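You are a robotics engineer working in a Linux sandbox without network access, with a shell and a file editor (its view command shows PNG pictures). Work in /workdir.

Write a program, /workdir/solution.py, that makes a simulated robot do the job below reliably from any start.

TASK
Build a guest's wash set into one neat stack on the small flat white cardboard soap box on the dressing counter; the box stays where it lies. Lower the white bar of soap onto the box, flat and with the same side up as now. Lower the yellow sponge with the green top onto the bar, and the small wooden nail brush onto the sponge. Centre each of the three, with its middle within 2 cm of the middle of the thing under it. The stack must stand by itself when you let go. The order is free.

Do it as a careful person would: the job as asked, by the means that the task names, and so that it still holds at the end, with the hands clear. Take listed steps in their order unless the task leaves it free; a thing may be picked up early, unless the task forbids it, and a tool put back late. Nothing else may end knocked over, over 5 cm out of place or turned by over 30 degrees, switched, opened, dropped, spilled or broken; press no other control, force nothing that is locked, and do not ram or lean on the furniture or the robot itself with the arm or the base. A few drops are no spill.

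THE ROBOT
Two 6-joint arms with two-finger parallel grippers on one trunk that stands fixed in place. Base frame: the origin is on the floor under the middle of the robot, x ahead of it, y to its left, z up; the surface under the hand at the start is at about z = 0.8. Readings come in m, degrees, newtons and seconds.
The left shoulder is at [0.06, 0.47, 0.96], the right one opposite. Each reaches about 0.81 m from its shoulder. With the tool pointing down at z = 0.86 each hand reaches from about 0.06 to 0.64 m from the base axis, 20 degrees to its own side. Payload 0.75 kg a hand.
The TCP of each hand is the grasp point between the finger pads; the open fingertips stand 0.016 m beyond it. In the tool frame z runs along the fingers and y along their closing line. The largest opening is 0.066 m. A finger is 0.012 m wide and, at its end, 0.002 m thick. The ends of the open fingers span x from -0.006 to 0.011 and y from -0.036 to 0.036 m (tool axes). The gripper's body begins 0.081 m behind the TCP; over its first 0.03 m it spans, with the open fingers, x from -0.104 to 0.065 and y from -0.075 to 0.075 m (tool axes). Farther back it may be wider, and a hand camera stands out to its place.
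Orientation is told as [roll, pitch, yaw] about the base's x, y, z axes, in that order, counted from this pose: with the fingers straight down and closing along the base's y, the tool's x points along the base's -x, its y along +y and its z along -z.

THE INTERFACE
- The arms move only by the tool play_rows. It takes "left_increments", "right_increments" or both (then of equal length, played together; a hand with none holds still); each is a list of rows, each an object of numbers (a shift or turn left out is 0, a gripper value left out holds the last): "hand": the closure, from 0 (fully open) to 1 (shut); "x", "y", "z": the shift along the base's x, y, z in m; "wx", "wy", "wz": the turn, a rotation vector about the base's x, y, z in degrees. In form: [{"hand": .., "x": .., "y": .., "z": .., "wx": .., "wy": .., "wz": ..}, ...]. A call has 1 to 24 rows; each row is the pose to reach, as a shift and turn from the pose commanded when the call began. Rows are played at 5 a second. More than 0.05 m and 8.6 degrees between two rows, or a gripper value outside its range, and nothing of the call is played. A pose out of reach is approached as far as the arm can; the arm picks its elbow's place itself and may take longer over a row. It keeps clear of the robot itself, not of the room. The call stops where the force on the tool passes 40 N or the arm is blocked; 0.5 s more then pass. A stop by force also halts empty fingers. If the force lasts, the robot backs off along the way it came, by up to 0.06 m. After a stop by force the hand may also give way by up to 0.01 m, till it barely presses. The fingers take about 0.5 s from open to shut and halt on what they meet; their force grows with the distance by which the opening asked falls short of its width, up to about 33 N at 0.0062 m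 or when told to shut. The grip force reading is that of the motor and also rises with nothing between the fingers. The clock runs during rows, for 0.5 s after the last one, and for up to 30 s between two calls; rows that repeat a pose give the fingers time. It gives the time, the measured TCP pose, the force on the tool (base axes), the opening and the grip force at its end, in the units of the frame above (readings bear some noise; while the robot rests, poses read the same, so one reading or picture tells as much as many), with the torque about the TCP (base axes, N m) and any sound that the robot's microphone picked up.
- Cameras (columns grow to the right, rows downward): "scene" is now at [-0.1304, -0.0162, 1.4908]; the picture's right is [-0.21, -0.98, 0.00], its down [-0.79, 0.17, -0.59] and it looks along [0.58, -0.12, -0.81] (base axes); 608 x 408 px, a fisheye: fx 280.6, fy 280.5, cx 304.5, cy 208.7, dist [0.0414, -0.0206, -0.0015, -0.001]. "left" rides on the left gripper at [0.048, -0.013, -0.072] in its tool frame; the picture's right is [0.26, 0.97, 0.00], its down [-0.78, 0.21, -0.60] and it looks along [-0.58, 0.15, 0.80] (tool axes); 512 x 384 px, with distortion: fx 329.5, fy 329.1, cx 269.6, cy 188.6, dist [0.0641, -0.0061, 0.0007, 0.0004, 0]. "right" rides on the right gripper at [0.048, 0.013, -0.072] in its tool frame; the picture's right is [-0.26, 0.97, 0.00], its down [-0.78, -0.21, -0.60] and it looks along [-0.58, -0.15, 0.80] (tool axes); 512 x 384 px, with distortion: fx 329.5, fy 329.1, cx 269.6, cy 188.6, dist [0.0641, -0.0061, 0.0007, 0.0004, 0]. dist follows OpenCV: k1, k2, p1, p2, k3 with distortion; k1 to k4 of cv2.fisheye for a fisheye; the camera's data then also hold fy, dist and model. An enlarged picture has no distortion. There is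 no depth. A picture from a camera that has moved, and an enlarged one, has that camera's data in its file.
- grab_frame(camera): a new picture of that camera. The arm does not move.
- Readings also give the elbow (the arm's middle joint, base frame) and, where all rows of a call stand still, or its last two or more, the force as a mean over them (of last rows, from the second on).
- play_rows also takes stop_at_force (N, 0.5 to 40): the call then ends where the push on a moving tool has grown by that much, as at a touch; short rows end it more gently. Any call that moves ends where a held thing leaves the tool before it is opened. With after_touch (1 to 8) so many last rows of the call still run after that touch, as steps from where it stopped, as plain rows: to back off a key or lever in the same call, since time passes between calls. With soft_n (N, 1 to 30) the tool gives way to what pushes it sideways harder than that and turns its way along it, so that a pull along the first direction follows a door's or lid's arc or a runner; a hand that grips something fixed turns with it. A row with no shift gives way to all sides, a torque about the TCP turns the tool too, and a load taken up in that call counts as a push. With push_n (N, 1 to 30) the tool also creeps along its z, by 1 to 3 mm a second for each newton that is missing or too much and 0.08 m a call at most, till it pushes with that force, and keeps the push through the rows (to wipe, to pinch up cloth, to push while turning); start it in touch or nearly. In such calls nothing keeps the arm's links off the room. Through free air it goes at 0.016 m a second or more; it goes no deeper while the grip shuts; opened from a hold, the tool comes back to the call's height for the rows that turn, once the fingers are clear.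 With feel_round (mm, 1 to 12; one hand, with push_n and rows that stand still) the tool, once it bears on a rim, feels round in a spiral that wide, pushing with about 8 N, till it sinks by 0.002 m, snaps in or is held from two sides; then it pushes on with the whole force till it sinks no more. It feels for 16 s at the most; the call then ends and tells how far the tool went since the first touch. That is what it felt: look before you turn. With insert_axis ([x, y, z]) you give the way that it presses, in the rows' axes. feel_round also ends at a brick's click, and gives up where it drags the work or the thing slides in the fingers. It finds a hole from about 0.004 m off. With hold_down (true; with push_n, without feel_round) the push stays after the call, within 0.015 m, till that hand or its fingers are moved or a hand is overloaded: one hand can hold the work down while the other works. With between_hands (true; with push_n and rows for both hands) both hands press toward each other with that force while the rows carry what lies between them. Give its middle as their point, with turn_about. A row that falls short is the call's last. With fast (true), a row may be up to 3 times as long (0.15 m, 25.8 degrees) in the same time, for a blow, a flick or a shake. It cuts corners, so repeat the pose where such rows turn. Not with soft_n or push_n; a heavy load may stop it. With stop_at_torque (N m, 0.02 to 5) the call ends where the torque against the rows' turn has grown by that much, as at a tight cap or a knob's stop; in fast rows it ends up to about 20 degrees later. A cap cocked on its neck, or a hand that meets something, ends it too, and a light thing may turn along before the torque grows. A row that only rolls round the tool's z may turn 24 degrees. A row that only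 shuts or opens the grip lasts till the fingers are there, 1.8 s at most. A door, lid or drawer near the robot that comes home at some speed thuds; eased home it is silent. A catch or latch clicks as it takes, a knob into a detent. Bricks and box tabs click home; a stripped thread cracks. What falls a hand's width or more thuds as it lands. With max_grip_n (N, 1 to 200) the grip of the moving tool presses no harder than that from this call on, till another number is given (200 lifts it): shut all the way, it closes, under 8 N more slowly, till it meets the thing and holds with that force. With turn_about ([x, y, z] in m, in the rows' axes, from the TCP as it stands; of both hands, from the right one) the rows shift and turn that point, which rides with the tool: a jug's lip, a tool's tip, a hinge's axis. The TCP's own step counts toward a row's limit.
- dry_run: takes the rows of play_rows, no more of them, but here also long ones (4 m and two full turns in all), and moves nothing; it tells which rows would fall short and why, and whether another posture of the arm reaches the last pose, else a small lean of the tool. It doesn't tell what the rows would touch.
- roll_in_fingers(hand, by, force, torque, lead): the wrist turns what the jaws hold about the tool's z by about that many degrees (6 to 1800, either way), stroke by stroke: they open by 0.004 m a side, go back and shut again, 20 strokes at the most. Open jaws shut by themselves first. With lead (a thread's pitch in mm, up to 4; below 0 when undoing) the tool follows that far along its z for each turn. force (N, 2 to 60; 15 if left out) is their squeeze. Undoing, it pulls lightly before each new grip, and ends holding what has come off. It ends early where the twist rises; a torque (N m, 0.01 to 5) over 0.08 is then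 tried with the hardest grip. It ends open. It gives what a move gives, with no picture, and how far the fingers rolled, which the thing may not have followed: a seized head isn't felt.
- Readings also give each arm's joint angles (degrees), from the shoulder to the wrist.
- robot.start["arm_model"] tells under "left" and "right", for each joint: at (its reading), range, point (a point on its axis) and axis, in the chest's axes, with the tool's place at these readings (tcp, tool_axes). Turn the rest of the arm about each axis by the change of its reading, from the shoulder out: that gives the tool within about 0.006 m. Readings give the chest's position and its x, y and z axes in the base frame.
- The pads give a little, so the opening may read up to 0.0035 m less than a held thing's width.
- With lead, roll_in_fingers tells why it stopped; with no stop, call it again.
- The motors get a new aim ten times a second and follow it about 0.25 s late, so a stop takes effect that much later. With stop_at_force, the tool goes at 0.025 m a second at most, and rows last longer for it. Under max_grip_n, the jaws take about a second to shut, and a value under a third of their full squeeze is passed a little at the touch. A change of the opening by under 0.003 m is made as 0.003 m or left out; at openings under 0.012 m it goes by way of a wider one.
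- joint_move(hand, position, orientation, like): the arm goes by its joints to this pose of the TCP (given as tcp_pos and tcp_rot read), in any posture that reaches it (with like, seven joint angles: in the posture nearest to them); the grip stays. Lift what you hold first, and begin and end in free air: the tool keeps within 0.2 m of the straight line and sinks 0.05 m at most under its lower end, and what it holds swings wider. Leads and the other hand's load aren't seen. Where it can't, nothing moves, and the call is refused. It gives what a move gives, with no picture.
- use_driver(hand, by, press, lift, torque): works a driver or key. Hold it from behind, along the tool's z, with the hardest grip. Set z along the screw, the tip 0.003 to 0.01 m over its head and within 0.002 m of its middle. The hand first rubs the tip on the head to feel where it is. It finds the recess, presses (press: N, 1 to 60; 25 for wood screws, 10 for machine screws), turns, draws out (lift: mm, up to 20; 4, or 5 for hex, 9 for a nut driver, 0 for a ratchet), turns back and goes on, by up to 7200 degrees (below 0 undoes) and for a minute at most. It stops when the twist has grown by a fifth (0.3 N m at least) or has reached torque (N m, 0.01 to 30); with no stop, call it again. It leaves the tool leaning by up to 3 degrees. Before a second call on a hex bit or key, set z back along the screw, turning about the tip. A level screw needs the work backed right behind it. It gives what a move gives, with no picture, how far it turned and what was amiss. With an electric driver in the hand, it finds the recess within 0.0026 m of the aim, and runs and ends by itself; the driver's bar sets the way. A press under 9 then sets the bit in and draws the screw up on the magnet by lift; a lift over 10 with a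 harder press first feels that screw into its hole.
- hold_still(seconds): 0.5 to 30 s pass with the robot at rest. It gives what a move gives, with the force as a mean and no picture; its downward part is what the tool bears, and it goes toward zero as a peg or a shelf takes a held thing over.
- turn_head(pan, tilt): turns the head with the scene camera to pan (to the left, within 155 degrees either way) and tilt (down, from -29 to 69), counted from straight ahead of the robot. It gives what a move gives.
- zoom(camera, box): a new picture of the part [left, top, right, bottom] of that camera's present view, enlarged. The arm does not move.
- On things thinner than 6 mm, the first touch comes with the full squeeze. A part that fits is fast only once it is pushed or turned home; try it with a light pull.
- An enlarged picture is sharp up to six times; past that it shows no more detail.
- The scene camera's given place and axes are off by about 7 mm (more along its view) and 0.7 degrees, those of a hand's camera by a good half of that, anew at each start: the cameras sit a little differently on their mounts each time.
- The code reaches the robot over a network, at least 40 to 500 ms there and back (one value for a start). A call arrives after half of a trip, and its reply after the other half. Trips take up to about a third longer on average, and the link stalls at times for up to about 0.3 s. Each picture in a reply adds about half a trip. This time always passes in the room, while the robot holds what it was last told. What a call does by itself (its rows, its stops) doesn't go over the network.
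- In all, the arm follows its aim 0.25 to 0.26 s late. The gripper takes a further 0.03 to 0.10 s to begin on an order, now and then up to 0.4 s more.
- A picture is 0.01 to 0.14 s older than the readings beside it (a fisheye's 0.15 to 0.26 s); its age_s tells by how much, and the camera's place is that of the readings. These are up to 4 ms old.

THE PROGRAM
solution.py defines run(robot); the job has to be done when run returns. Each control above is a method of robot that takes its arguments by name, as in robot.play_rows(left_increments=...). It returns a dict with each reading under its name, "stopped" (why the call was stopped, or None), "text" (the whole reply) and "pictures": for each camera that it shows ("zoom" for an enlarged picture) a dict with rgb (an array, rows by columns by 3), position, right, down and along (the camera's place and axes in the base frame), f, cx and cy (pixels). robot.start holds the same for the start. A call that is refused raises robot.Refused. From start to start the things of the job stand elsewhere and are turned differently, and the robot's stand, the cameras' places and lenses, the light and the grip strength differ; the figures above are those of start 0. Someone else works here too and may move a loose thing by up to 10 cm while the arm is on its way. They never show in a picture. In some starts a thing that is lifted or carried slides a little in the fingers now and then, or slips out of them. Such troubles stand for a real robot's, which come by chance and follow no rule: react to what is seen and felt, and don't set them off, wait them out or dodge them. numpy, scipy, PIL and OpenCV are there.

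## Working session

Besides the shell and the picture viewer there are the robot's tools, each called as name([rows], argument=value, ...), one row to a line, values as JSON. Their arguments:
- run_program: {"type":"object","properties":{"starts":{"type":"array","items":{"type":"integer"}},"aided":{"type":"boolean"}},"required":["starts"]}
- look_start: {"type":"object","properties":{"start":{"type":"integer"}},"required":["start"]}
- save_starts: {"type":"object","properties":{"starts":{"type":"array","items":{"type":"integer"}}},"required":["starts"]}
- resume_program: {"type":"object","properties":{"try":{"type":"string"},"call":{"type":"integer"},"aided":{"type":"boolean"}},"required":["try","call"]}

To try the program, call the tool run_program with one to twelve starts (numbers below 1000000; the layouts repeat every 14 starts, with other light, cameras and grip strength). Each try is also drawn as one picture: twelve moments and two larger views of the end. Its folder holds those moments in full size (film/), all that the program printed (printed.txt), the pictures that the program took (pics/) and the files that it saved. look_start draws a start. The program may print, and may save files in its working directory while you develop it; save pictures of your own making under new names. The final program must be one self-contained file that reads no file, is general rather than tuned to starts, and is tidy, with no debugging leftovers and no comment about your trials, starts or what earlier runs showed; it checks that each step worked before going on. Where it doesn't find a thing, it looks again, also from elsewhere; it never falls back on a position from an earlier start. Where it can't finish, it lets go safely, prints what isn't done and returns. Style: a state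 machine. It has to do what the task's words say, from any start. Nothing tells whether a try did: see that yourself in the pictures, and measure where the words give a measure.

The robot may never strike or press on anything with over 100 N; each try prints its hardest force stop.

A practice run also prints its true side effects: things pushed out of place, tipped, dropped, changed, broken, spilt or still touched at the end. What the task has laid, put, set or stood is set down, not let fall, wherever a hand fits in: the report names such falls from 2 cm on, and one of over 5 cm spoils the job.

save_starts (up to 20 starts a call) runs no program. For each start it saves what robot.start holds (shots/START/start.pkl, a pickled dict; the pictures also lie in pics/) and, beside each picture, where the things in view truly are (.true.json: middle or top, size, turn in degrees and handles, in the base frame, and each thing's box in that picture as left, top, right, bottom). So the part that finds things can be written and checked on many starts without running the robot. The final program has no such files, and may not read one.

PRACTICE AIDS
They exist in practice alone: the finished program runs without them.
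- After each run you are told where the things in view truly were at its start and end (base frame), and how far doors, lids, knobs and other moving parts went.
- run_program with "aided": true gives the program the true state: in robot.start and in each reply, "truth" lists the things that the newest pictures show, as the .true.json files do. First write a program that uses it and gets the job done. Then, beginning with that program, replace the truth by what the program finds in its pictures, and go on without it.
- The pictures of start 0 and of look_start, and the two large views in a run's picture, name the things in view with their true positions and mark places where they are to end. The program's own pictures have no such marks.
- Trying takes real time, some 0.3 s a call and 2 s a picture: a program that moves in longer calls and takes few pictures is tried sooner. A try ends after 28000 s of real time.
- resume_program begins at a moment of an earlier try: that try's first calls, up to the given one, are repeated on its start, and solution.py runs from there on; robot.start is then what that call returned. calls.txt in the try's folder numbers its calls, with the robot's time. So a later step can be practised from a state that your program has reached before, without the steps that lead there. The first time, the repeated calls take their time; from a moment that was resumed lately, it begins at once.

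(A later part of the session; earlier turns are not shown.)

```bash
cd /workdir && cat src/p1_base.py src/p2_vision.py
```

```text
"""Stack a bar of soap, a sponge and a nail brush on a soap box with two arms.

The head camera surveys the counter, a planner picks the next move (straight onto the stack, or by
way of a free spot where one arm cannot reach both ends), and the hand camera steers each grasp
and measures each target. A new survey after every move checks the outcome.
"""
from collections import Counter
from contextlib import suppress
from copy import copy
from dataclasses import dataclass, replace
from enum import Enum, auto
from itertools import product, starmap

import cv2
import numpy as np
from scipy.linalg import block_diag
from scipy.ndimage import gaussian_filter1d, map_coordinates, maximum_filter1d, minimum_filter, minimum_filter1d
from scipy.spatial.transform import Rotation

COUNTER_Z = 0.8
LAYERS = ("box", "soap", "sponge", "brush")
UP = np.array([0.0, 0.0, 1.0])


# ---------------------------------------------------------------------------------- geometry

def turn(vector):
    """Rotation matrix of a rotation vector in degrees."""
    return cv2.Rodrigues(np.radians(np.asarray(vector, float)))[0]


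def turn_vector(matrix):
    return Rotation.from_matrix(matrix).as_rotvec(degrees=True)


def attitude(yaw, lean=0.0, roll=0.0):
    """The tool's axes; with no angles the fingers point down and close along the base's y."""
    angles = np.stack(np.broadcast_arrays(roll, lean, yaw), axis=-1)
    return Rotation.from_euler("xyz", angles, degrees=True).as_matrix() * [-1, 1, -1]


def angles_of(axes):
    """The yaw, lean and roll of the tool's axes."""
    return Rotation.from_matrix(axes * [-1, 1, -1]).as_euler("xyz", degrees=True)[::-1]


def compose(outer, inner):
    """Chain two frames, each a pair of axes and origin."""
    return outer[0] @ inner[0], outer[0] @ inner[1] + outer[1]


def inverse(frame):
    return frame[0].T, -frame[0].T @ frame[1]


def placed(points, frame):
    return points @ frame[0].T + frame[1]


def raised(frame, height):
    return frame[0], frame[1] + UP * height


def wrap(angle, period=360.0):
    return (angle + period / 2) % period - period / 2


def ramp(value, low, high):
    """0 at low, 1 at high, straight between."""
    return np.clip((value - low) / (high - low), 0.0, 1.0)


def rounded_solid(length, width, corner, profile):
    """Vertices of a convex solid: rounded rectangles at the (height, inset) pairs of profile."""
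    vertices = []
    for (height, inset), quarter, step in product(profile, range(4), range(7)):
        radius = max(corner - inset, 0.0)
        angle, diagonal = np.radians(90 * quarter + 15 * step), np.radians(90 * quarter + 45)
        vertices.append([
            np.sign(np.cos(diagonal)) * (length / 2 - inset - radius) + radius * np.cos(angle),
            np.sign(np.sin(diagonal)) * (width / 2 - inset - radius) + radius * np.sin(angle),
            height])
    return np.array(vertices)


@dataclass(frozen=True, eq=False)
class Shape:
    """A thing in one posture; its frame lies in the middle of its underside, x lengthwise.

    The vertices give the outline of its main colour; parts are its layers, each a colour and vertices.
    """
    size: tuple
    colour: str
    vertices: np.ndarray
    parts: tuple = ()

    def tumbled(self, *vector):
        """The same thing, resting on the face that a turn brings down."""
        rotation = turn(vector)
        size = np.abs(rotation) @ self.size
        frame = rotation, (UP * size[2] - rotation @ UP * self.size[2]) / 2
        return Shape(tuple(size), self.colour, placed(self.vertices, frame),
                     tuple((colour, placed(vertices, frame)) for colour, vertices in self.parts))


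def slab(length, width, corner, bottom, top, bevel):
    return rounded_solid(length, width, corner, [
        (bottom, bevel), (bottom + 1.6 * bevel, 0.0), (top - 1.6 * bevel, 0.0), (top, bevel)])


BOX = Shape((0.092, 0.062, 0.034), "carton", slab(0.092, 0.061, 0.007, 0.0, 0.034, 0.0023))
SOAP = Shape((0.087, 0.057, 0.030), "white", rounded_solid(0.087, 0.055, 0.023, [
    (0.015 + 0.015 * np.sin(angle), 0.011 * (1 - np.cos(angle))) for angle in np.radians(np.arange(-90, 91, 15))]))
SPONGE = Shape((0.096, 0.066, 0.032), "sponge", slab(0.096, 0.0655, 0.0075, 0.0, 0.032, 0.0017), (
    ("yellow", slab(0.096, 0.0655, 0.0075, 0.0, 0.0245, 0.0017)),
    ("green", slab(0.096, 0.0655, 0.0075, 0.0245, 0.032, 0.0017))))
WOOD = slab(0.095, 0.036, 0.012, 0.015, 0.034, 0.0025)
BRUSH = Shape((0.095, 0.036, 0.034), "wood", WOOD, (
    ("bristles", slab(0.082, 0.025, 0.006, 0.0, 0.015, 0.0)), ("wood", WOOD)))
ROLLS = ((180, 0, 0), (90, 0, 0), (-90, 0, 0))
UPENDS = (-120 * np.ones(3) / np.sqrt(3), 120 * np.array([1, -1, 1]) / np.sqrt(3))
POSTURES = {"box": [BOX], "soap": [SOAP],
            "sponge": [SPONGE, *starmap(SPONGE.tumbled, ROLLS + UPENDS)],
            "brush": [BRUSH, *starmap(BRUSH.tumbled, ROLLS)]}


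@dataclass(frozen=True)
class Spot:
    """How a thing lies: its posture, the middle of its underside, its heading and its tilts about x and y."""
    shape: Shape
    x: float = 0.45
    y: float = 0.0
    z: float = COUNTER_Z
    yaw: float = 0.0
    tilt_x: float = 0.0
    tilt_y: float = 0.0

    @property
    def point(self):
        return np.array([self.x, self.y, self.z])

    @property
    def frame(self):
        return turn([self.tilt_x, self.tilt_y, 0]) @ turn(UP * self.yaw), self.point

    @property
    def top(self):
        return self.z + self.shape.size[2]

    @property
    def is_standing(self):
        return self.shape.size[2] > 0.05

    @property
    def is_overturned(self):
        return np.hypot(self.tilt_x, self.tilt_y) > 90

    @property
    def is_stacked(self):
        return self.z > COUNTER_Z + 0.02 and not self.is_overturned

    def moved(self, dx, dy, dyaw=0.0):
        return replace(self, x=self.x + dx, y=self.y + dy, yaw=wrap(self.yaw + dyaw))

    def distance(self, other):
        return float(np.hypot(self.x - other.x, self.y - other.y))

    def footprint(self, inset=0.0):
        """Points spread over the underside."""
        length, width = np.array(self.shape.size[:2]) / 2 - inset
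        return placed(np.array(list(product(np.linspace(-length, length, 5), (-width, 0, width), [0]))), self.frame)

    def covers(self, points):
        """Whether any of the points is over or under the thing."""
        local = placed(np.atleast_2d(points), inverse(self.frame))
        return bool(np.all(np.abs(local[:, :2]) < np.array(self.shape.size[:2]) / 2, axis=1).any())


def shapes_of(things):
    return {name: spot.shape for name, spot in things.items()}


# ------------------------------------------------------------------------------------ vision

class View:
    """A picture with its camera, and maps of how well each pixel fits each thing's colour."""

    def __init__(self, picture, offset=0.0, counter=None):
        self.picture = picture
        self.position = np.asarray(picture["position"], float) + offset
        self.axes = np.array([picture[axis] for axis in ("right", "down", "along")], float)
        self.rgb = cv2.GaussianBlur(picture["rgb"].astype(np.float32), (0, 0), 0.9)
        self.height, self.width = self.rgb.shape[:2]
        self.hidden = np.zeros((self.height, self.width), np.uint8)
        self.pixels_per_m = picture["f"] * abs(self.axes[2, 2]) / (self.position[2] - COUNTER_Z)
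        self._classify(counter)

    def _classify(self, counter):
        """Colours count relative to the counter's, which takes out the light's cast."""
        log = np.log(self.rgb + 4)
        tones = np.dstack([log[..., 0] - log[..., 1], log[..., 2] - log[..., 1], log.mean(2)])
        samples = tones[::4, ::4].reshape(-1, 3)
        samples = samples[samples[:, 2] > np.percentile(samples[:, 2], 90) - 0.8]
        share = 30 if counter is None else 5
        counter = np.median(samples, axis=0) if counter is None else counter
        for _ in range(3):
            near = np.linalg.norm(samples[:, :2] - counter[:2], axis=1)
            counter = np.median(samples[near <= max(0.05, np.percentile(near, share))], axis=0)
        self.counter = counter
        red, blue, light = np.moveaxis(tones - counter, 2, 0)
        lit = ramp(light, -1.0, -0.7)
        white = ramp(blue - red, 0.04, 0.12) * ramp(red, -0.2, -0.14) * ramp(blue, 0.34, 0.26) * lit
        green = ramp(red, -0.2, -0.4) * ramp(blue, 0.0, -0.1)
        yellow = ramp(blue + red, -0.2, -0.4) * ramp(blue, -0.25, -0.4)
        wood = ramp(red - blue, 0.13, 0.27) * ramp(red, 0.03, 0.09) * ramp(red, 0.45, 0.35) * lit
        self.tones = red, blue, light
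        self.maps = {
            "white": white,
            "green": green,
            "yellow": yellow * (1 - green),
            "sponge": np.maximum(green, yellow),
            "wood": wood * (1 - yellow),
            "dark": ramp(light, -0.8, -1.2) * (1 - green)}
        lettering = cv2.getStructuringElement(cv2.MORPH_ELLIPSE, (int(0.005 * self.pixels_per_m) * 2 + 1,) * 2)
        self.maps["carton"] = cv2.morphologyEx(white, cv2.MORPH_CLOSE, lettering)
        ink = ramp(cv2.morphologyEx(light, cv2.MORPH_BLACKHAT, lettering), 0.1, 0.25)
        self.maps["print"] = cv2.dilate(ink, lettering)
        mottling = cv2.cornerMinEigenVal(light, int(0.004 * self.pixels_per_m) * 2 + 1)
        self.maps["bristles"] = ramp(mottling, 0.025 ** 2, 0.05 ** 2)

    def shifted(self, motion):
        """The same picture with its camera moved by a frame."""
        twin = copy(self)
        twin.position, twin.axes = motion[0] @ self.position + motion[1], self.axes @ motion[0].T
        return twin

    def project(self, points):
        local = (points - self.position) @ self.axes.T
        flat = local[..., :2] / np.maximum(local[..., 2:], 0.005)
        radius = np.maximum(np.linalg.norm(flat, axis=-1, keepdims=True), 1e-9)
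        picture = self.picture
        if picture.get("model") == "fisheye":
            angle = np.arctan(radius)
            flat = flat * angle * np.polyval([*picture["dist"][::-1], 1], angle ** 2) / radius
        elif picture.get("model") == "radial":
            k1, k2 = picture["dist"][:2]
            flat = flat * np.polyval([k2, k1, 1], np.minimum(radius, 1.5) ** 2)
        return flat * [picture["f"], picture.get("fy", picture["f"])] + [picture["cx"], picture["cy"]]

    def outline(self, vertices, frame, count=90):
        """Points of a convex solid, in its own frame, evenly spread along its outline."""
        pixels = self.project(placed(vertices, frame))
        loop = cv2.convexHull(pixels.astype(np.float32), returnPoints=False).ravel()
        loop = np.append(loop, loop[0])
        arc = np.append(0, np.cumsum(np.linalg.norm(np.diff(vertices[loop], axis=0), axis=1)))
        steps = (np.arange(count) + 0.5) * arc[-1] / count
        return np.column_stack([np.interp(steps, arc, vertices[loop, axis]) for axis in range(3)])

    def silhouette(self, vertices, frame):
        mask = np.zeros((self.height, self.width), np.uint8)
        hull = cv2.convexHull(self.project(placed(vertices, frame)).astype(np.float32))
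        return cv2.fillConvexPoly(mask, np.int32(hull * 8), 1, shift=3)

    def layers(self, shape, frame):
        """The colour and the vertices of each part of a thing, the nearest last."""
        return sorted(shape.parts or [(shape.colour, shape.vertices)],
                      key=lambda part: -np.linalg.norm(placed(part[1].mean(axis=0), frame) - self.position))

    def sample(self, image, pixels, outside=0.0):
        return map_coordinates(image, [pixels[..., 1], pixels[..., 0]], output=np.float32, order=1, cval=outside)


def find_edges(view, colour, pixels, blocked, backdrop, span):
    """Seek along an outline's normals for a sharp edge with the colour inside and not outside.

    Against the backdrop, which has that colour too, any sharp edge counts. Gives the normals, the
    distance to the edge along each, its strength, and which were in sight.
    """
    tangents = np.roll(pixels, -1, axis=0) - np.roll(pixels, 1, axis=0)
    normals = tangents[:, ::-1] * [1, -1] / (np.linalg.norm(tangents, axis=1, keepdims=True) + 1e-9)
    normals *= np.sign(np.sum(normals * (pixels - pixels.mean(axis=0))))
    rim = int(np.clip(np.median(np.linalg.norm(np.diff(pixels, axis=0), axis=1)) * 1.5, 3, 14))
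    steps = np.arange(-span - rim - 2, span + 6.01, 0.5)
    lines = pixels[:, None] + steps[:, None] * normals[:, None]
    clear = view.sample(blocked, lines, outside=1.0) < 0.01
    usable = minimum_filter1d(clear, 13, axis=1) & (np.abs(steps) <= span)
    share = gaussian_filter1d(view.sample(view.maps[colour], lines), 2, axis=1)
    inside = maximum_filter1d(share, 2 * rim + 1, axis=1, origin=rim)
    outside = np.roll(share * (1 - view.sample(backdrop, lines)), -6, axis=1)
    gate = np.maximum(inside - outside, 0) * usable
    colours = np.stack([view.sample(view.rgb[..., channel], lines) for channel in range(3)])
    contrast = np.linalg.norm(gaussian_filter1d(np.log(colours + 30), 1.5, axis=2, order=1), axis=0)
    merit = gate * np.sqrt(contrast) * (1 - 0.4 * (steps / span) ** 2)
    best = np.argmax(merit, axis=1)
    strength = (gate * ramp(contrast, 0.003, 0.012))[np.arange(len(pixels)), best]
    peak = (contrast * (np.abs(steps - steps[best][:, None]) <= 2)) ** 4 + 1e-20
    return normals, peak @ steps / peak.sum(axis=1), strength, usable[:, np.argmin(np.abs(steps))]


def fit(view, shapes, frames_of, mean, information, spans, start=None):
    """Move solids until their outlines lie on the picture's edges, seeking within each span in turn.

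    frames_of turns the parameters into a frame for each solid; mean and information are the prior.
    Gives the parameters, their information matrix and the support for each solid.
    """
    values = np.array(mean if start is None else start, float)
    probes = np.diag(0.02 / np.sqrt(np.diag(information)))
    for span in spans:
        frames = frames_of(values)
        probed = [frames_of(values + probe) for probe in probes]
        masks = {name: view.silhouette(shapes[name].vertices, frame) for name, frame in frames.items()}
        rows, misses, weights, support = [], [], [], {}
        for name, frame in frames.items():
            points = view.outline(shapes[name].vertices, frame)
            pixels = view.project(placed(points, frame))
            blocked, backdrop = surroundings(view, name, frames, masks, span)
            nearest, vertices = view.layers(shapes[name], frame)[-1]
            if nearest == "bristles":
                blocked |= view.silhouette(vertices, frame)
            normals, miss, strength, in_sight = find_edges(view, shapes[name].colour, pixels, blocked, backdrop, span)
            shifts = [view.project(placed(points, moved[name])) - pixels for moved in probed]
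            rows.append(np.einsum("knc,nc->nk", shifts, normals) / np.diag(probes))
            misses.append(miss)
            weights.append(ramp(strength, 0.15, 0.5))
            on_edge = in_sight & (strength > 0.2) & (np.abs(miss) < 2.5)
            support[name] = Support(in_sight.mean(), on_edge.sum() / max(in_sight.sum(), 1))
        rows, misses, weights = np.vstack(rows), np.concatenate(misses), np.concatenate(weights)
        change, scale = np.zeros(len(values)), max(0.8, span / 4)
        for softness in (4, 2, 1, 1):
            trust = weights / (1 + ((misses - rows @ change) / (softness * scale)) ** 2) / (3 * scale) ** 2
            posterior = information + rows.T @ (rows * trust[:, None])
            change = np.linalg.solve(posterior, rows.T @ (trust * misses) + information @ (mean - values))
        values = values + change
    return values, posterior, support


def surroundings(view, name, frames, masks, span):
    """The pixels in which a solid's outline cannot be seen, and those with its own colour behind it.

    The soap's faint rim against the white box counts only in the last, fine steps of a fit, and
    the box's rim close beside it not at all.
    """
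    blocked, backdrop, point = view.hidden.copy(), np.zeros_like(view.hidden), frames[name][1]
    margin = np.ones((int(0.005 * view.pixels_per_m) * 2 + 1,) * 2)
    for other in frames.keys() - {name}:
        other_point = frames[other][1]
        if abs(other_point[2] - point[2]) > 0.02:
            in_front = other_point[2] > point[2]
        else:
            in_front = np.linalg.norm(other_point - view.position) < np.linalg.norm(point - view.position)
        alike, fine = {name, other} == {"soap", "box"}, span < 0.004 * view.pixels_per_m
        if alike and fine and in_front:
            blocked |= cv2.dilate(masks[other], margin)
        elif alike and fine:
            backdrop |= cv2.dilate(masks[other], margin)
        elif alike or in_front:
            blocked |= masks[other]
    return blocked, backdrop


def lettering(view, frame):
    """Where the lettering on the soap's top lies off its middle, in its frame; None if none shows."""
    cell = 0.0004
    points = np.stack(np.broadcast_arrays(np.arange(-0.032, 0.032, cell)[:, None],
                                          np.arange(-0.014, 0.014, cell), 0.0), axis=-1)
    pixels = view.project(placed(points + UP * SOAP.size[2], frame))
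    clear = minimum_filter(view.sample(view.hidden, pixels, outside=1.0) < 0.01, 9)
    ink = cv2.morphologyEx(view.sample(view.tones[2], pixels), cv2.MORPH_BLACKHAT, np.ones((9, 9)))
    ink = ramp(ink, 0.035, 0.06) * clear
    if ink.sum() * cell ** 2 < 2e-5:
        return None
    return np.average(points.reshape(-1, 3), axis=0, weights=ink.ravel()) * [clear.mean() > 0.9, 1, 0]


def rocked(view, spot):
    """The soap's spot, tilted about its middle as its lettering shows; its outline tells too little."""
    offset, half = lettering(view, spot.frame), SOAP.size[2] / 2
    if offset is None or np.linalg.norm(offset * [0.5, 1, 0]) < 0.0016:
        return spot
    top = spot.frame[0] @ (offset + UP * half)
    top /= np.linalg.norm(top)
    tilt = np.degrees(np.cross(UP, top) / np.sinc(np.arccos(top[2]) / np.pi))
    return Spot(SOAP, *(placed(UP * half, spot.frame) - top * half), spot.yaw, *tilt[:2])


@dataclass(frozen=True)
class Support:
    """The share of an outline that is in sight, and the share of that which lies on edges."""
    in_sight: float
    confirmed: float


def confirmed(support):
    """The share of all outlines in sight that lies on edges; little in sight counts for less."""
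    return sum(share.in_sight * share.confirmed for share in support.values()) / max(
        sum(share.in_sight for share in support.values()), 0.35)
```

```bash
cd /workdir && cat src/p3_survey.py src/p4_plan.py
```

```text
# ------------------------------------------------------------------------------------ survey

CELL = 0.0025
GRID_X = np.arange(0.2, 0.7, CELL)
GRID_Y = np.arange(-0.4, 0.5, CELL)
LIKELY = 0.65
CERTAIN = 0.85


def from_above(view, image, z):
    """An image of a view, laid out on the level plane at z: rows along x, columns along y."""
    plane = np.stack(np.broadcast_arrays(GRID_X[:, None], GRID_Y[None, :], z), axis=-1)
    return view.sample(image, view.project(plane))


def regions(view, things):
    """The pixels in which each thing should show, given those in front of it."""
    order = sorted(things, key=lambda name: (round(things[name].z, 2), -things[name].x))
    labels = np.full((view.height, view.width), -1)
    for index, name in enumerate(order):
        spot = things[name]
        vertices = np.vstack([spot.shape.vertices, *(vertices for _, vertices in spot.shape.parts)])
        labels[view.silhouette(vertices, spot.frame) > 0] = index
    return {name: (labels == index) & (view.hidden == 0) for index, name in enumerate(order)}


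def colour_match(view, spot, region):
    """How well a region has a thing's colours, from 0 to 1; lettering speaks against the soap."""
    matches = np.full(region.shape, np.nan)
    for colour, vertices in view.layers(spot.shape, spot.frame):
        matches = np.where(view.silhouette(vertices, spot.frame), view.maps[colour], matches)
    matches = matches[region & np.isfinite(matches)]
    return float(matches.mean() - (inked(view, region) if spot.shape is SOAP else 0.0)) if matches.size else 0.0


def inked(view, region):
    core = cv2.erode(region.astype(np.uint8), np.ones((int(np.sqrt(region.sum()) / 3) + 1,) * 2)) > 0
    return float(view.maps["print"][core].mean()) if core.any() else 0.0


def carried(group, origin, target):
    """A group of things after the rigid move that takes the spot origin to target."""
    rotation = turn(UP * (target.yaw - origin.yaw))
    return {name: Spot(spot.shape, *(rotation @ (spot.point - origin.point) + target.point),
                       wrap(spot.yaw + target.yaw - origin.yaw)) for name, spot in group.items()}


def candidates(view, group, count=3, turns=None):
    """The likeliest places of a pile of things, by matching its outline all over the counter."""
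    base = next(iter(group.values()))
    level = (base.z + max(spot.top for spot in group.values())) / 2
    ray = base.point - view.position
    maps = [from_above(view, view.maps[spot.shape.colour] * (1 - view.hidden), level) for spot in group.values()]
    turns = turns or range(0, 180 if len(group) == 1 else 360, 15)
    scores = []
    for angle in turns:
        labels = np.zeros((97, 97), np.uint8)
        for index, spot in enumerate(carried(group, base, base.moved(-base.x, -base.y, angle)).values(), 1):
            points = placed(spot.shape.vertices, spot.frame)
            flat = (points + np.outer(level - points[:, 2], ray / ray[2]))[:, 1::-1] / CELL + 48
            cv2.fillConvexPoly(labels, np.int32(cv2.convexHull(flat.astype(np.float32)) * 8), index, shift=3)
        score = 0
        for index, colours in enumerate(maps, 1):
            inside = np.float32(labels == index)
            ring = cv2.dilate(inside, np.ones((7, 7))) * (labels == 0)
            score = score + cv2.filter2D(colours, -1, inside - 2 * ring, borderType=cv2.BORDER_CONSTANT)
        scores.append(score / np.count_nonzero(labels))
    best, turned = np.max(scores, axis=0), np.argmax(scores, axis=0)
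    for _ in range(count):
        row, column = np.unravel_index(np.argmax(best), best.shape)
        if best[row, column] < 0.25:
            return
        yield carried(group, base, base.moved(
            GRID_X[row] - base.x, GRID_Y[column] - base.y, turns[turned[row, column]]))
        cv2.circle(best, (int(column), int(row)), 16, 0, -1)


def nudged(things, changes):
    """Things shifted and turned by three numbers each; under the sponge the soap goes with the box."""
    changes = dict(zip(things, np.reshape(changes, (-1, 3))))
    if {"box", "soap", "sponge"} <= things.keys() and things["sponge"].z > things["soap"].z:
        changes["soap"] = changes["box"]
    return {name: spot.moved(*changes[name]) for name, spot in things.items()}


def refine(view, group):
    """Fit a pile of things to a view, first as one body, then each by itself.

    White on white, the soap is told from the box only to some millimetres; less is left as it was.
    """
    def fitted(spots_of, sigmas):
        values, _, support = fit(
            view, shapes_of(group), lambda trial: {name: spot.frame for name, spot in spots_of(trial).items()},
            np.zeros(len(sigmas)), np.diag(np.power(sigmas, -2.0)), (8, 5, 3, 3))
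        return spots_of(values), support

    base = next(iter(group.values()))
    rigid, rigid_support = fitted(lambda values: carried(group, base, base.moved(*values)), [0.01, 0.01, 10])
    free, support = fitted(lambda values: nudged(rigid, values), [0.004, 0.004, 3] * len(group))
    if list(group) == ["box", "soap"]:
        if carried(free, free["box"], rigid["box"])["soap"].distance(rigid["soap"]) < 0.007:
            return rigid, rigid_support
    return free, support


def likeness(view, group, support):
    """How sure it is, from 0 to 1, that a fitted pile is what the picture shows."""
    shown, top = regions(view, group), list(group)[-1]
    matches = [colour_match(view, spot, shown[name]) for name, spot in group.items()]
    match = np.average(matches, weights=[shown[name].sum() + 1 for name in group])
    blank = 1 - ramp(inked(view, shown[top]), 0.1, 0.4) if top == "box" else 0.0
    return (min(match, matches[-1]) + confirmed(support) - blank) / 2


def guesses_for(view, group):
    """Places for a pile as a whole; the best is also tried with its upper layers found each by itself."""
    guesses = list(candidates(view, group))
    for guess in guesses[:1]:
        upper = [name for name in ("sponge", "brush") if name in guess and len(guess) > 1]
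        alone = {name: found[name] for name in upper for found in candidates(view, {name: guess[name]}, 1)}
        guesses += [{**guess, **alone}] if alone else []
    return guesses


def locate(view, group):
    """Find a pile of things (bottom first), the top one in any posture; None where nothing fits."""
    group = next(candidates(view, group, 1), group)
    top, expected = list(group.items())[-1]
    best, best_likeness = None, LIKELY
    for shape in sorted(POSTURES[top], key=lambda shape: shape is not expected.shape):
        for guess in guesses_for(view, {**group, top: replace(expected, shape=shape)}):
            found, support = refine(view, guess)
            sureness = likeness(view, found, support) - (0.0 if shape is expected.shape else 0.05)
            if sureness > best_likeness:
                best, best_likeness = found, sureness
        if best_likeness > CERTAIN:
            break
    return best


def without_things(view, things):
    """The view with the known things counted as hidden."""
    view = copy(view)
    view.hidden = view.hidden | np.any(list(regions(view, things).values()), axis=0)
    return view


def without_colours(view, names):
    """The view with all that has the colour of the named things counted as hidden."""
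    view = copy(view)
    for name in names:
        patches = np.uint8(view.maps[POSTURES[name][0].colour] > 0.5)
        view.hidden = view.hidden | cv2.morphologyEx(patches, cv2.MORPH_OPEN, np.ones((5, 5)))
    return view


def with_loose(view, things):
    """Known things, together with those of the rest that rest on the counter beside them."""
    things = dict(things)
    for name in LAYERS:
        loose = None if name in things else locate(without_things(view, things), {name: Spot(POSTURES[name][0])})
        if loose and not any(spot.covers(loose[name].footprint(0.008))
                             for spot in things.values() if not spot.is_stacked):
            things.update(loose)
    return things


def glimpse(view, name, near):
    """Roughly where a thing is, by the patch of its colour nearest to a spot; None if there is none."""
    patches = [guess[name] for guess in candidates(view, {name: Spot(POSTURES[name][0])})]
    return min((patch for patch in patches if patch.distance(near) < 0.25), key=near.distance, default=None)


def interpret(view, pile):
    """Where the four things are, given that the stack may be the expected pile or a lower part of it."""
    best, best_area = {}, 0.0
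    for height in range(len(pile), 0, -1):
        stack = locate(without_colours(view, LAYERS[max(height, 2):]), {name: pile[name] for name in LAYERS[:height]})
        if stack is None or not all(stack[lower].covers(stack[upper].point)
                                    for lower, upper in zip(LAYERS, LAYERS[1:height])):
            continue
        things = with_loose(view, stack)
        area = sum(region.sum() * (2 * colour_match(view, things[name], region) - 1)
                   for name, region in regions(view, things).items())
        if (len(things), area) > (len(best), 1.01 * best_area):
            best, best_area = things, area
    return best


def clutter_and_edge(view, things):
    """For each cell of the grid, the distance to other belongings and to the counter's front edge.

    Belongings are patches of some size with sharp edges or a strong colour; shadows and stains are not.
    """
    red, blue, light = view.tones
    edge = GRID_X[front_edge(from_above(view, light, COUNTER_Z), things)]
    inland = np.broadcast_to(GRID_X[:, None] - edge, (len(GRID_X), len(GRID_Y)))
    covered = np.any(list(regions(view, things).values()), axis=0)
    covered = cv2.dilate(from_above(view, np.float32(covered), COUNTER_Z), np.ones((11, 11))) > 0
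    smooth = cv2.morphologyEx(light, cv2.MORPH_GRADIENT, np.ones((3, 3))) < 0.14
    bare = from_above(view, np.float32(smooth & (np.hypot(red, blue) < 0.2) & (light > -1)), COUNTER_Z) > 0.5
    _, patches = cv2.connectedComponents(np.uint8(~bare & ~covered & (inland > 0.02)))
    clutter = (patches > 0) & (np.bincount(patches.ravel())[patches] * CELL ** 2 > 0.0004)
    return cv2.distanceTransform(np.uint8(~clutter), cv2.DIST_L2, 5) * CELL, inland


def front_edge(light, things):
    """The grid row of the counter's front edge: the farthest long line before the nearest thing."""
    steps = np.abs(gaussian_filter1d(light, 1, axis=0, order=1))
    lines = np.median(maximum_filter1d(steps, 5, axis=0)[:, np.abs(GRID_Y) < 0.25], axis=1)
    lines[GRID_X > min(spot.x for spot in things.values())] = 0
    return int(np.flatnonzero(lines >= min(0.02, lines.max()))[-1])


# ---------------------------------------------------------------------------------- planning

SHOULDERS = {"left": np.array([0.06, 0.47, 0.96]), "right": np.array([0.06, -0.47, 0.96])}
ARM_LENGTH = 0.606
WRIST_LENGTH = 0.2
FINGERTIP = 0.016
FULL_OPENING = 0.066
CLUTTER_TOP = COUNTER_Z + 0.07
HOVER = 0.085
MOVE_COST = 3.0
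OVERTURN = 112


@dataclass(frozen=True)
class Grip:
    """A way of handling a thing: where the hand goes in its frame, and what the fingers do there.

    A grip without force only shoves.
    """
    heading: float
    lean: float
    offset: tuple
    tips: float
    opening: float
    cost: float
    force: float = 0.0
    widths: tuple = (0.0, 0.0)

    @property
    def frame(self):
        height = self.tips + FINGERTIP * np.cos(np.radians(self.lean))
        return attitude(self.heading, self.lean), np.array([*self.offset, height])


LEAN_COSTS = {0: 0.5, 10: 0.15, 20: 0.0, 28: 0.1, 35: 0.3}
OVERTURNING_GRIPS = [Grip(0, 42, (0.012, 0), 0.009, FULL_OPENING, 0.0, 200, (0.049, 0.059))]


def grips_for(name, shape):
    """The sponge is as wide as the fingers open, so it is taken gently by a corner, and only lying flat."""
    if name == "sponge":
        return [Grip(45 * sign, lean, (0.0375, 0.0225 * sign), 0.014, FULL_OPENING, cost, 4, (0.028, 0.05))
                for sign in (1, -1) for lean, cost in ((13, 0.0), (18, 1.0))]
    tips, opening, widths = {SOAP: (0.009, FULL_OPENING, (0.049, 0.059)),
                             BRUSH: (0.013, 0.048, (0.03, 0.04))}.get(shape, (0.007, 0.054, (0.028, 0.04)))
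    return [Grip(0, lean, (0, 0), tips, opening, cost, 200, widths) for lean, cost in LEAN_COSTS.items()]


def shoves_for(spot, direction):
    """The fingers behind a thing; a standing sponge is best toppled from its green side, near its top."""
    size, ahead = spot.shape.size, turn(UP * direction)[:, 0]
    offset = -ahead * (np.abs(ahead) @ size / 2 + 0.028)
    greenward = sum(ahead @ vertices.mean(axis=0) for colour, vertices in spot.shape.parts if colour == "green")
    drawback = 10 * abs(ahead[0]) + 250 * max(greenward, 0) if spot.is_standing else 0.0
    return [Grip(direction + back, lean, tuple(offset[:2]), max(0.012, size[2] - 0.022), 0.024, cost + drawback)
            for back in (0, 180) for lean, cost in LEAN_COSTS.items()]


def finger(sign, opening, length):
    """Vertices of the outer part of a finger, in the tool's frame."""
    return np.array([[x, sign * (opening / 2 + y), FINGERTIP - back] for back in (0.0, length)
                     for x in (-0.0014 - 0.33 * back, 0.0085 + 0.22 * back)
                     for y in (0.078 * back, 0.002 + 0.38 * back)])


def hand_points(opening):
    """Points on the outside of the fingers and the gripper's body, in the tool's frame."""
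    fingers = [finger(sign, opening, length)[[5, 7]] for sign in (1, -1) for length in np.arange(0, 0.08, 0.014)]
    body = [*product((-0.035, 0.035), np.linspace(-0.075, 0.075, 7), [-0.075]),
            *product([0.067], (-0.025, 0.0, 0.025), [-0.068]),
            *product((-0.07, -0.104), (-0.04, 0.0, 0.04), (-0.1, -0.14))]
    return np.vstack([*fingers, body])


def posture(side, axes, point):
    """The shoulder's distance to the wrist, the wrist's heading from it, and its bend and twist."""
    offset = point - WRIST_LENGTH * axes[..., 2] - SHOULDERS[side]
    stretch = np.linalg.norm(offset, axis=-1)
    heading = np.arctan2(offset[..., 1], offset[..., 0])
    pitch = np.arcsin(offset[..., 2] / stretch) - np.arccos(np.minimum(stretch / ARM_LENGTH, 1))
    forearm = np.stack([np.cos(heading) * np.cos(pitch), np.sin(heading) * np.cos(pitch), np.sin(pitch)], axis=-1)
    x, y, z = np.einsum("...i,...ij->j...", forearm, axes)
    return stretch, np.degrees(heading), np.degrees(np.arccos(z)), np.degrees(np.arctan2(y, -x))


def strain(side, axes, point):
    """The cost of a pose for an arm: how near it comes to the limits of its reach and of its wrist."""
    stretch, _, bend, twist = posture(side, axes, point)
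    limits = [ramp(stretch, 0.585, 0.615), ramp(stretch, 0.33, 0.25), ramp(np.abs(twist), 150, 185),
              ramp(bend, 112, 135), ramp(bend, 20, -10)]
    return ramp(stretch, 0.555, 0.585) ** 2 + 60 * np.sum(np.square(limits), axis=0)


def look_up(grid, points):
    rows = np.clip(np.rint((points[..., 0] - GRID_X[0]) / CELL).astype(int), 0, len(GRID_X) - 1)
    columns = np.clip(np.rint((points[..., 1] - GRID_Y[0]) / CELL).astype(int), 0, len(GRID_Y) - 1)
    return grid[rows, columns]


@dataclass(frozen=True)
class Obstacle:
    """Something upright: each grid cell's distance to its footprint, and its top."""
    distance: np.ndarray
    top: float

    def clearance(self, points):
        return np.hypot(look_up(self.distance, points), np.maximum(points[..., 2] - self.top, 0)).min(axis=-1)


def everywhere(top):
    return Obstacle(np.zeros((len(GRID_X), len(GRID_Y))), top)


def obstacles_of(things, without=None):
    obstacles = []
    for spot in (spot for name, spot in things.items() if name != without):
        cells = np.stack(np.broadcast_arrays(GRID_X[:, None] - spot.x, GRID_Y[None, :] - spot.y), axis=-1)
        outside = np.abs(cells @ turn(UP * spot.yaw)[:2, :2]) - np.array(spot.shape.size[:2]) / 2
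        obstacles.append(Obstacle(np.linalg.norm(np.maximum(outside, 0), axis=-1), spot.top))
    return obstacles


def next_spot(pile, shape):
    """Where the next thing belongs on a pile: over the top one's middle, in line with it.

    The sponge rocks on the soap's domed top, so the brush goes over the soap's ridge to balance it.
    """
    name, spot = list(pile.items())[-1]
    if name == "sponge":
        across = pile["soap"].frame[0][:, 1]
        spot = spot.moved(*across[:2] * np.clip((pile["soap"].point - spot.point) @ across, -0.008, 0.008))
    return replace(spot, shape=shape, z=spot.top)


def pile_below(pile, name):
    """The pile as it is, or will be, when it is the named thing's turn."""
    below = {}
    for layer in LAYERS[:LAYERS.index(name)]:
        below[layer] = pile.get(layer) or next_spot(below, POSTURES[layer][0])
    return below


def overturned(spot):
    """A spot's thing on its end, tilted so far that it will fall onto its other face."""
    spot = Spot(spot.shape, spot.x, spot.y, 0.0, spot.yaw, *(turn(UP * spot.yaw)[:2, 1] * -OVERTURN))
    return replace(spot, z=COUNTER_Z - placed(spot.shape.vertices, spot.frame)[:, 2].min())


@dataclass(frozen=True)
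class Move:
    """One arm brings a thing from one spot to another."""
    name: str
    side: str
    grip: Grip
    source: Spot
    target: Spot
    cost: float


def cheapest(moves):
    return min(moves, key=lambda move: move.cost)


class Planner:
    """Rates ways of moving the things by the strain on the arms and the room around the hands."""

    def __init__(self, clutter, inland):
        self.clutter, self.inland = Obstacle(clutter, CLUTTER_TOP), inland
        self.low_clutter = Obstacle(clutter, COUNTER_Z + 0.02)
        self.failures = Counter()

    def shun(self, move):
        """Make a failed move dearer, and a little also all others with that arm and heading."""
        self.failures.update([(move.side, move.grip), (move.side, move.name, move.grip.heading)])

    def hold_costs(self, name, grips, spots, obstacles):
        """The cost of each grip with each arm (rows) at each of the spots (columns)."""
        rotations = np.array([spot.frame[0] for spot in spots])
        points, costs = np.array([spot.point for spot in spots]), []
        for grip in grips:
            axes, tcp = rotations @ grip.frame[0], rotations @ grip.frame[1] + points
            hand = hand_points(grip.opening) @ axes.transpose(0, 2, 1) + tcp[:, None]
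            room = np.min([obstacle.clearance(hand) for obstacle in obstacles], axis=0)
            crowding = 2 * ramp(room, 0.03, 0.01) ** 2 + 20 * ramp(room, 0.01, 0.0) ** 2
            crowding += 2 * ramp(self.clutter.clearance(hand), 0.015, 0.0)
            crowding += 10 * ramp(self.low_clutter.clearance(hand), 0.008, 0.0)
            for side in SHOULDERS:
                failures = 0.3 * self.failures[side, grip] ** 2 + 0.1 * self.failures[side, name, grip.heading] ** 2
                costs.append(crowding + strain(side, axes, tcp + UP * HOVER) + grip.cost + failures)
        return np.array(costs)

    def best_holds(self, name, grips, spots, obstacles):
        """As hold_costs for the better way round of each spot, and the turn that makes it so."""
        both = [self.hold_costs(name, grips, [spot.moved(0, 0, flip) for spot in spots], obstacles)
                for flip in (0, 180)]
        return np.min(both, axis=0), 180 * np.argmin(both, axis=0)

    def take_cost(self, name, things):
        spot = things[name]
        return self.best_holds(name, grips_for(name, spot.shape), [spot], obstacles_of(things, name))[0].min()

    def free_spots(self, shape, obstacles):
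        """Spots on the bare counter where a thing could be set down, each with its cost."""
        free = np.min([self.inland, self.clutter.distance, *(other.distance for other in obstacles)], axis=0)
        spots = [Spot(shape, GRID_X[row], GRID_Y[column], COUNTER_Z, yaw)
                 for row, column in product(range(32, 140, 6), range(60, 300, 6)) if free[row, column] > 0.03
                 for yaw in range(0, 180, 15)]
        room = look_up(free, np.array([spot.footprint() for spot in spots])).min(axis=1)
        costs = 2 * ramp(room, 0.045, 0.015) ** 2 + 10 * ramp(room, 0.018, 0.008)
        return [spot for spot, space in zip(spots, room) if space > 0.008], costs[room > 0.008]

    def best_carry(self, name, things, grips, ends, end_costs, end_turns):
        """The cheapest way of taking a thing to one of the ends, given what each hold costs there."""
        take, turns = self.best_holds(name, grips, [things[name]], obstacles_of(things, name))
        hold, end = np.unravel_index(np.argmin(take + end_costs), end_costs.shape)
        grip, side = list(product(grips, SHOULDERS))[hold]
        return Move(name, side, grip, things[name].moved(0, 0, turns[hold, 0]),
                    ends[end].moved(0, 0, end_turns[hold, end]), take[hold, 0] + end_costs[hold, end])

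    def ways(self, name, things, pile):
        """The first moves of the cheapest ways onto the pile: directly, by way of free spots, after a shove."""
        shape, pile = things[name].shape, pile_below(pile, name)
        grips, later = grips_for(name, shape), obstacles_of({**things, **pile}, name)
        around = later + obstacles_of(things, name)
        skews = np.arange(-90, 90, 10)
        goals = [next_spot(pile, shape).moved(0, 0, skew) for skew in skews]
        put, put_turns = self.best_holds(name, grips, goals, later)
        put = put + np.sqrt(np.abs(skews)) * 1.5
        spots, spot_costs = self.free_spots(shape, around)
        rest, rest_turns = self.best_holds(name, grips, spots, around)
        onward = spot_costs + MOVE_COST + (rest + put.min(axis=1, keepdims=True)).min(axis=0)
        second_rest = (rest + onward).min(axis=1, keepdims=True)
        onward = np.minimum(onward, spot_costs + MOVE_COST + (rest + second_rest).min(axis=0))
        moves = [self.best_carry(name, things, grips, goals, put, put_turns),
                 self.best_carry(name, things, grips, spots, rest + onward, rest_turns)]
        if not things[name].is_stacked:
            shove, relayed = self.shove(name, things), moves[1].cost - self.take_cost(name, things)
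            moves.append(replace(shove, cost=shove.cost + relayed + 2 * MOVE_COST))
        return moves

    def aside(self, name, things, pile):
        """The best move that brings a thing to a free spot."""
        return cheapest(self.ways(name, things, pile)[1:])

    def shove(self, name, things):
        """The best push of a thing to where it can be taken; the hand ends one step farther on than it."""
        source, others, moves = things[name], obstacles_of(things, name), []
        fixed = np.min([self.inland - 0.015, self.clutter.distance, obstacles_of({"box": things["box"]})[0].distance],
                       axis=0)
        loose = np.min([other.distance for other in others], axis=0)
        lengths, least = np.arange(0, 0.15, 0.02), 5 if source.is_standing else 3
        for direction in range(0, 360, 90):
            track = [source.moved(*turn(UP * (source.yaw + direction))[:2, 0] * length) for length in lengths]
            bodies = np.array([spot.footprint(0.005) for spot in track])
            jams = np.sum(10 * (look_up(fixed, bodies) <= 0) + (look_up(loose, bodies) <= 0), axis=1)
            jams = np.maximum.accumulate(jams - jams[0])
            ends = [replace(spot, shape=POSTURES[name][0], z=COUNTER_Z) for spot in track]
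            takes = self.best_holds(name, grips_for(name, ends[0].shape), ends, others)[0].min(axis=0)
            grips = shoves_for(source, direction)
            costs = np.maximum.accumulate(self.hold_costs(name, grips, track, others), axis=1)
            costs = costs[:, least:] + (2 * jams + takes + 10 * lengths)[least - 1:-1]
            hold, end = np.unravel_index(np.argmin(costs), costs.shape)
            grip, side = list(product(grips, SHOULDERS))[hold]
            moves.append(Move(name, side, grip, source, track[least + end], costs[hold, end]))
        return cheapest(moves)

    def overturning(self, name, things, pile):
        """The move that turns a thing over on a free spot, or that first brings it to where there is room."""
        others = obstacles_of(things, name)
        spots, spot_costs = self.free_spots(things[name].shape, others)
        ends = [overturned(spot.moved(0, 0, flip)) for flip in (0, 180) for spot in spots]
        costs = self.hold_costs(name, OVERTURNING_GRIPS, ends, others) + 3 * np.tile(spot_costs, 2)
        move = self.best_carry(name, things, OVERTURNING_GRIPS, ends, costs, 0 * costs)
        return move if move.cost < 3 * MOVE_COST else self.aside(name, things, pile)

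    def burden(self, things, pile):
        """How hard the loose things will be to take, each at its turn."""
        return sum(self.take_cost(name, {**things, **pile_below(pile, name)}) for name in things if name not in pile)

    def next_move(self, things, pile):
        """The next layer's move, unless a later one lies in its way or too near the growing stack."""
        relief = {name: self.burden(things, pile) - self.take_cost(name, things)
                  - self.burden({other: spot for other, spot in things.items() if other != name}, pile)
                  for name in LAYERS[len(pile) + 1:]}
        if relief and max(relief.values()) > MOVE_COST:
            return self.aside(max(relief, key=relief.get), things, pile)
        return cheapest(self.ways(LAYERS[len(pile)], things, pile))
```

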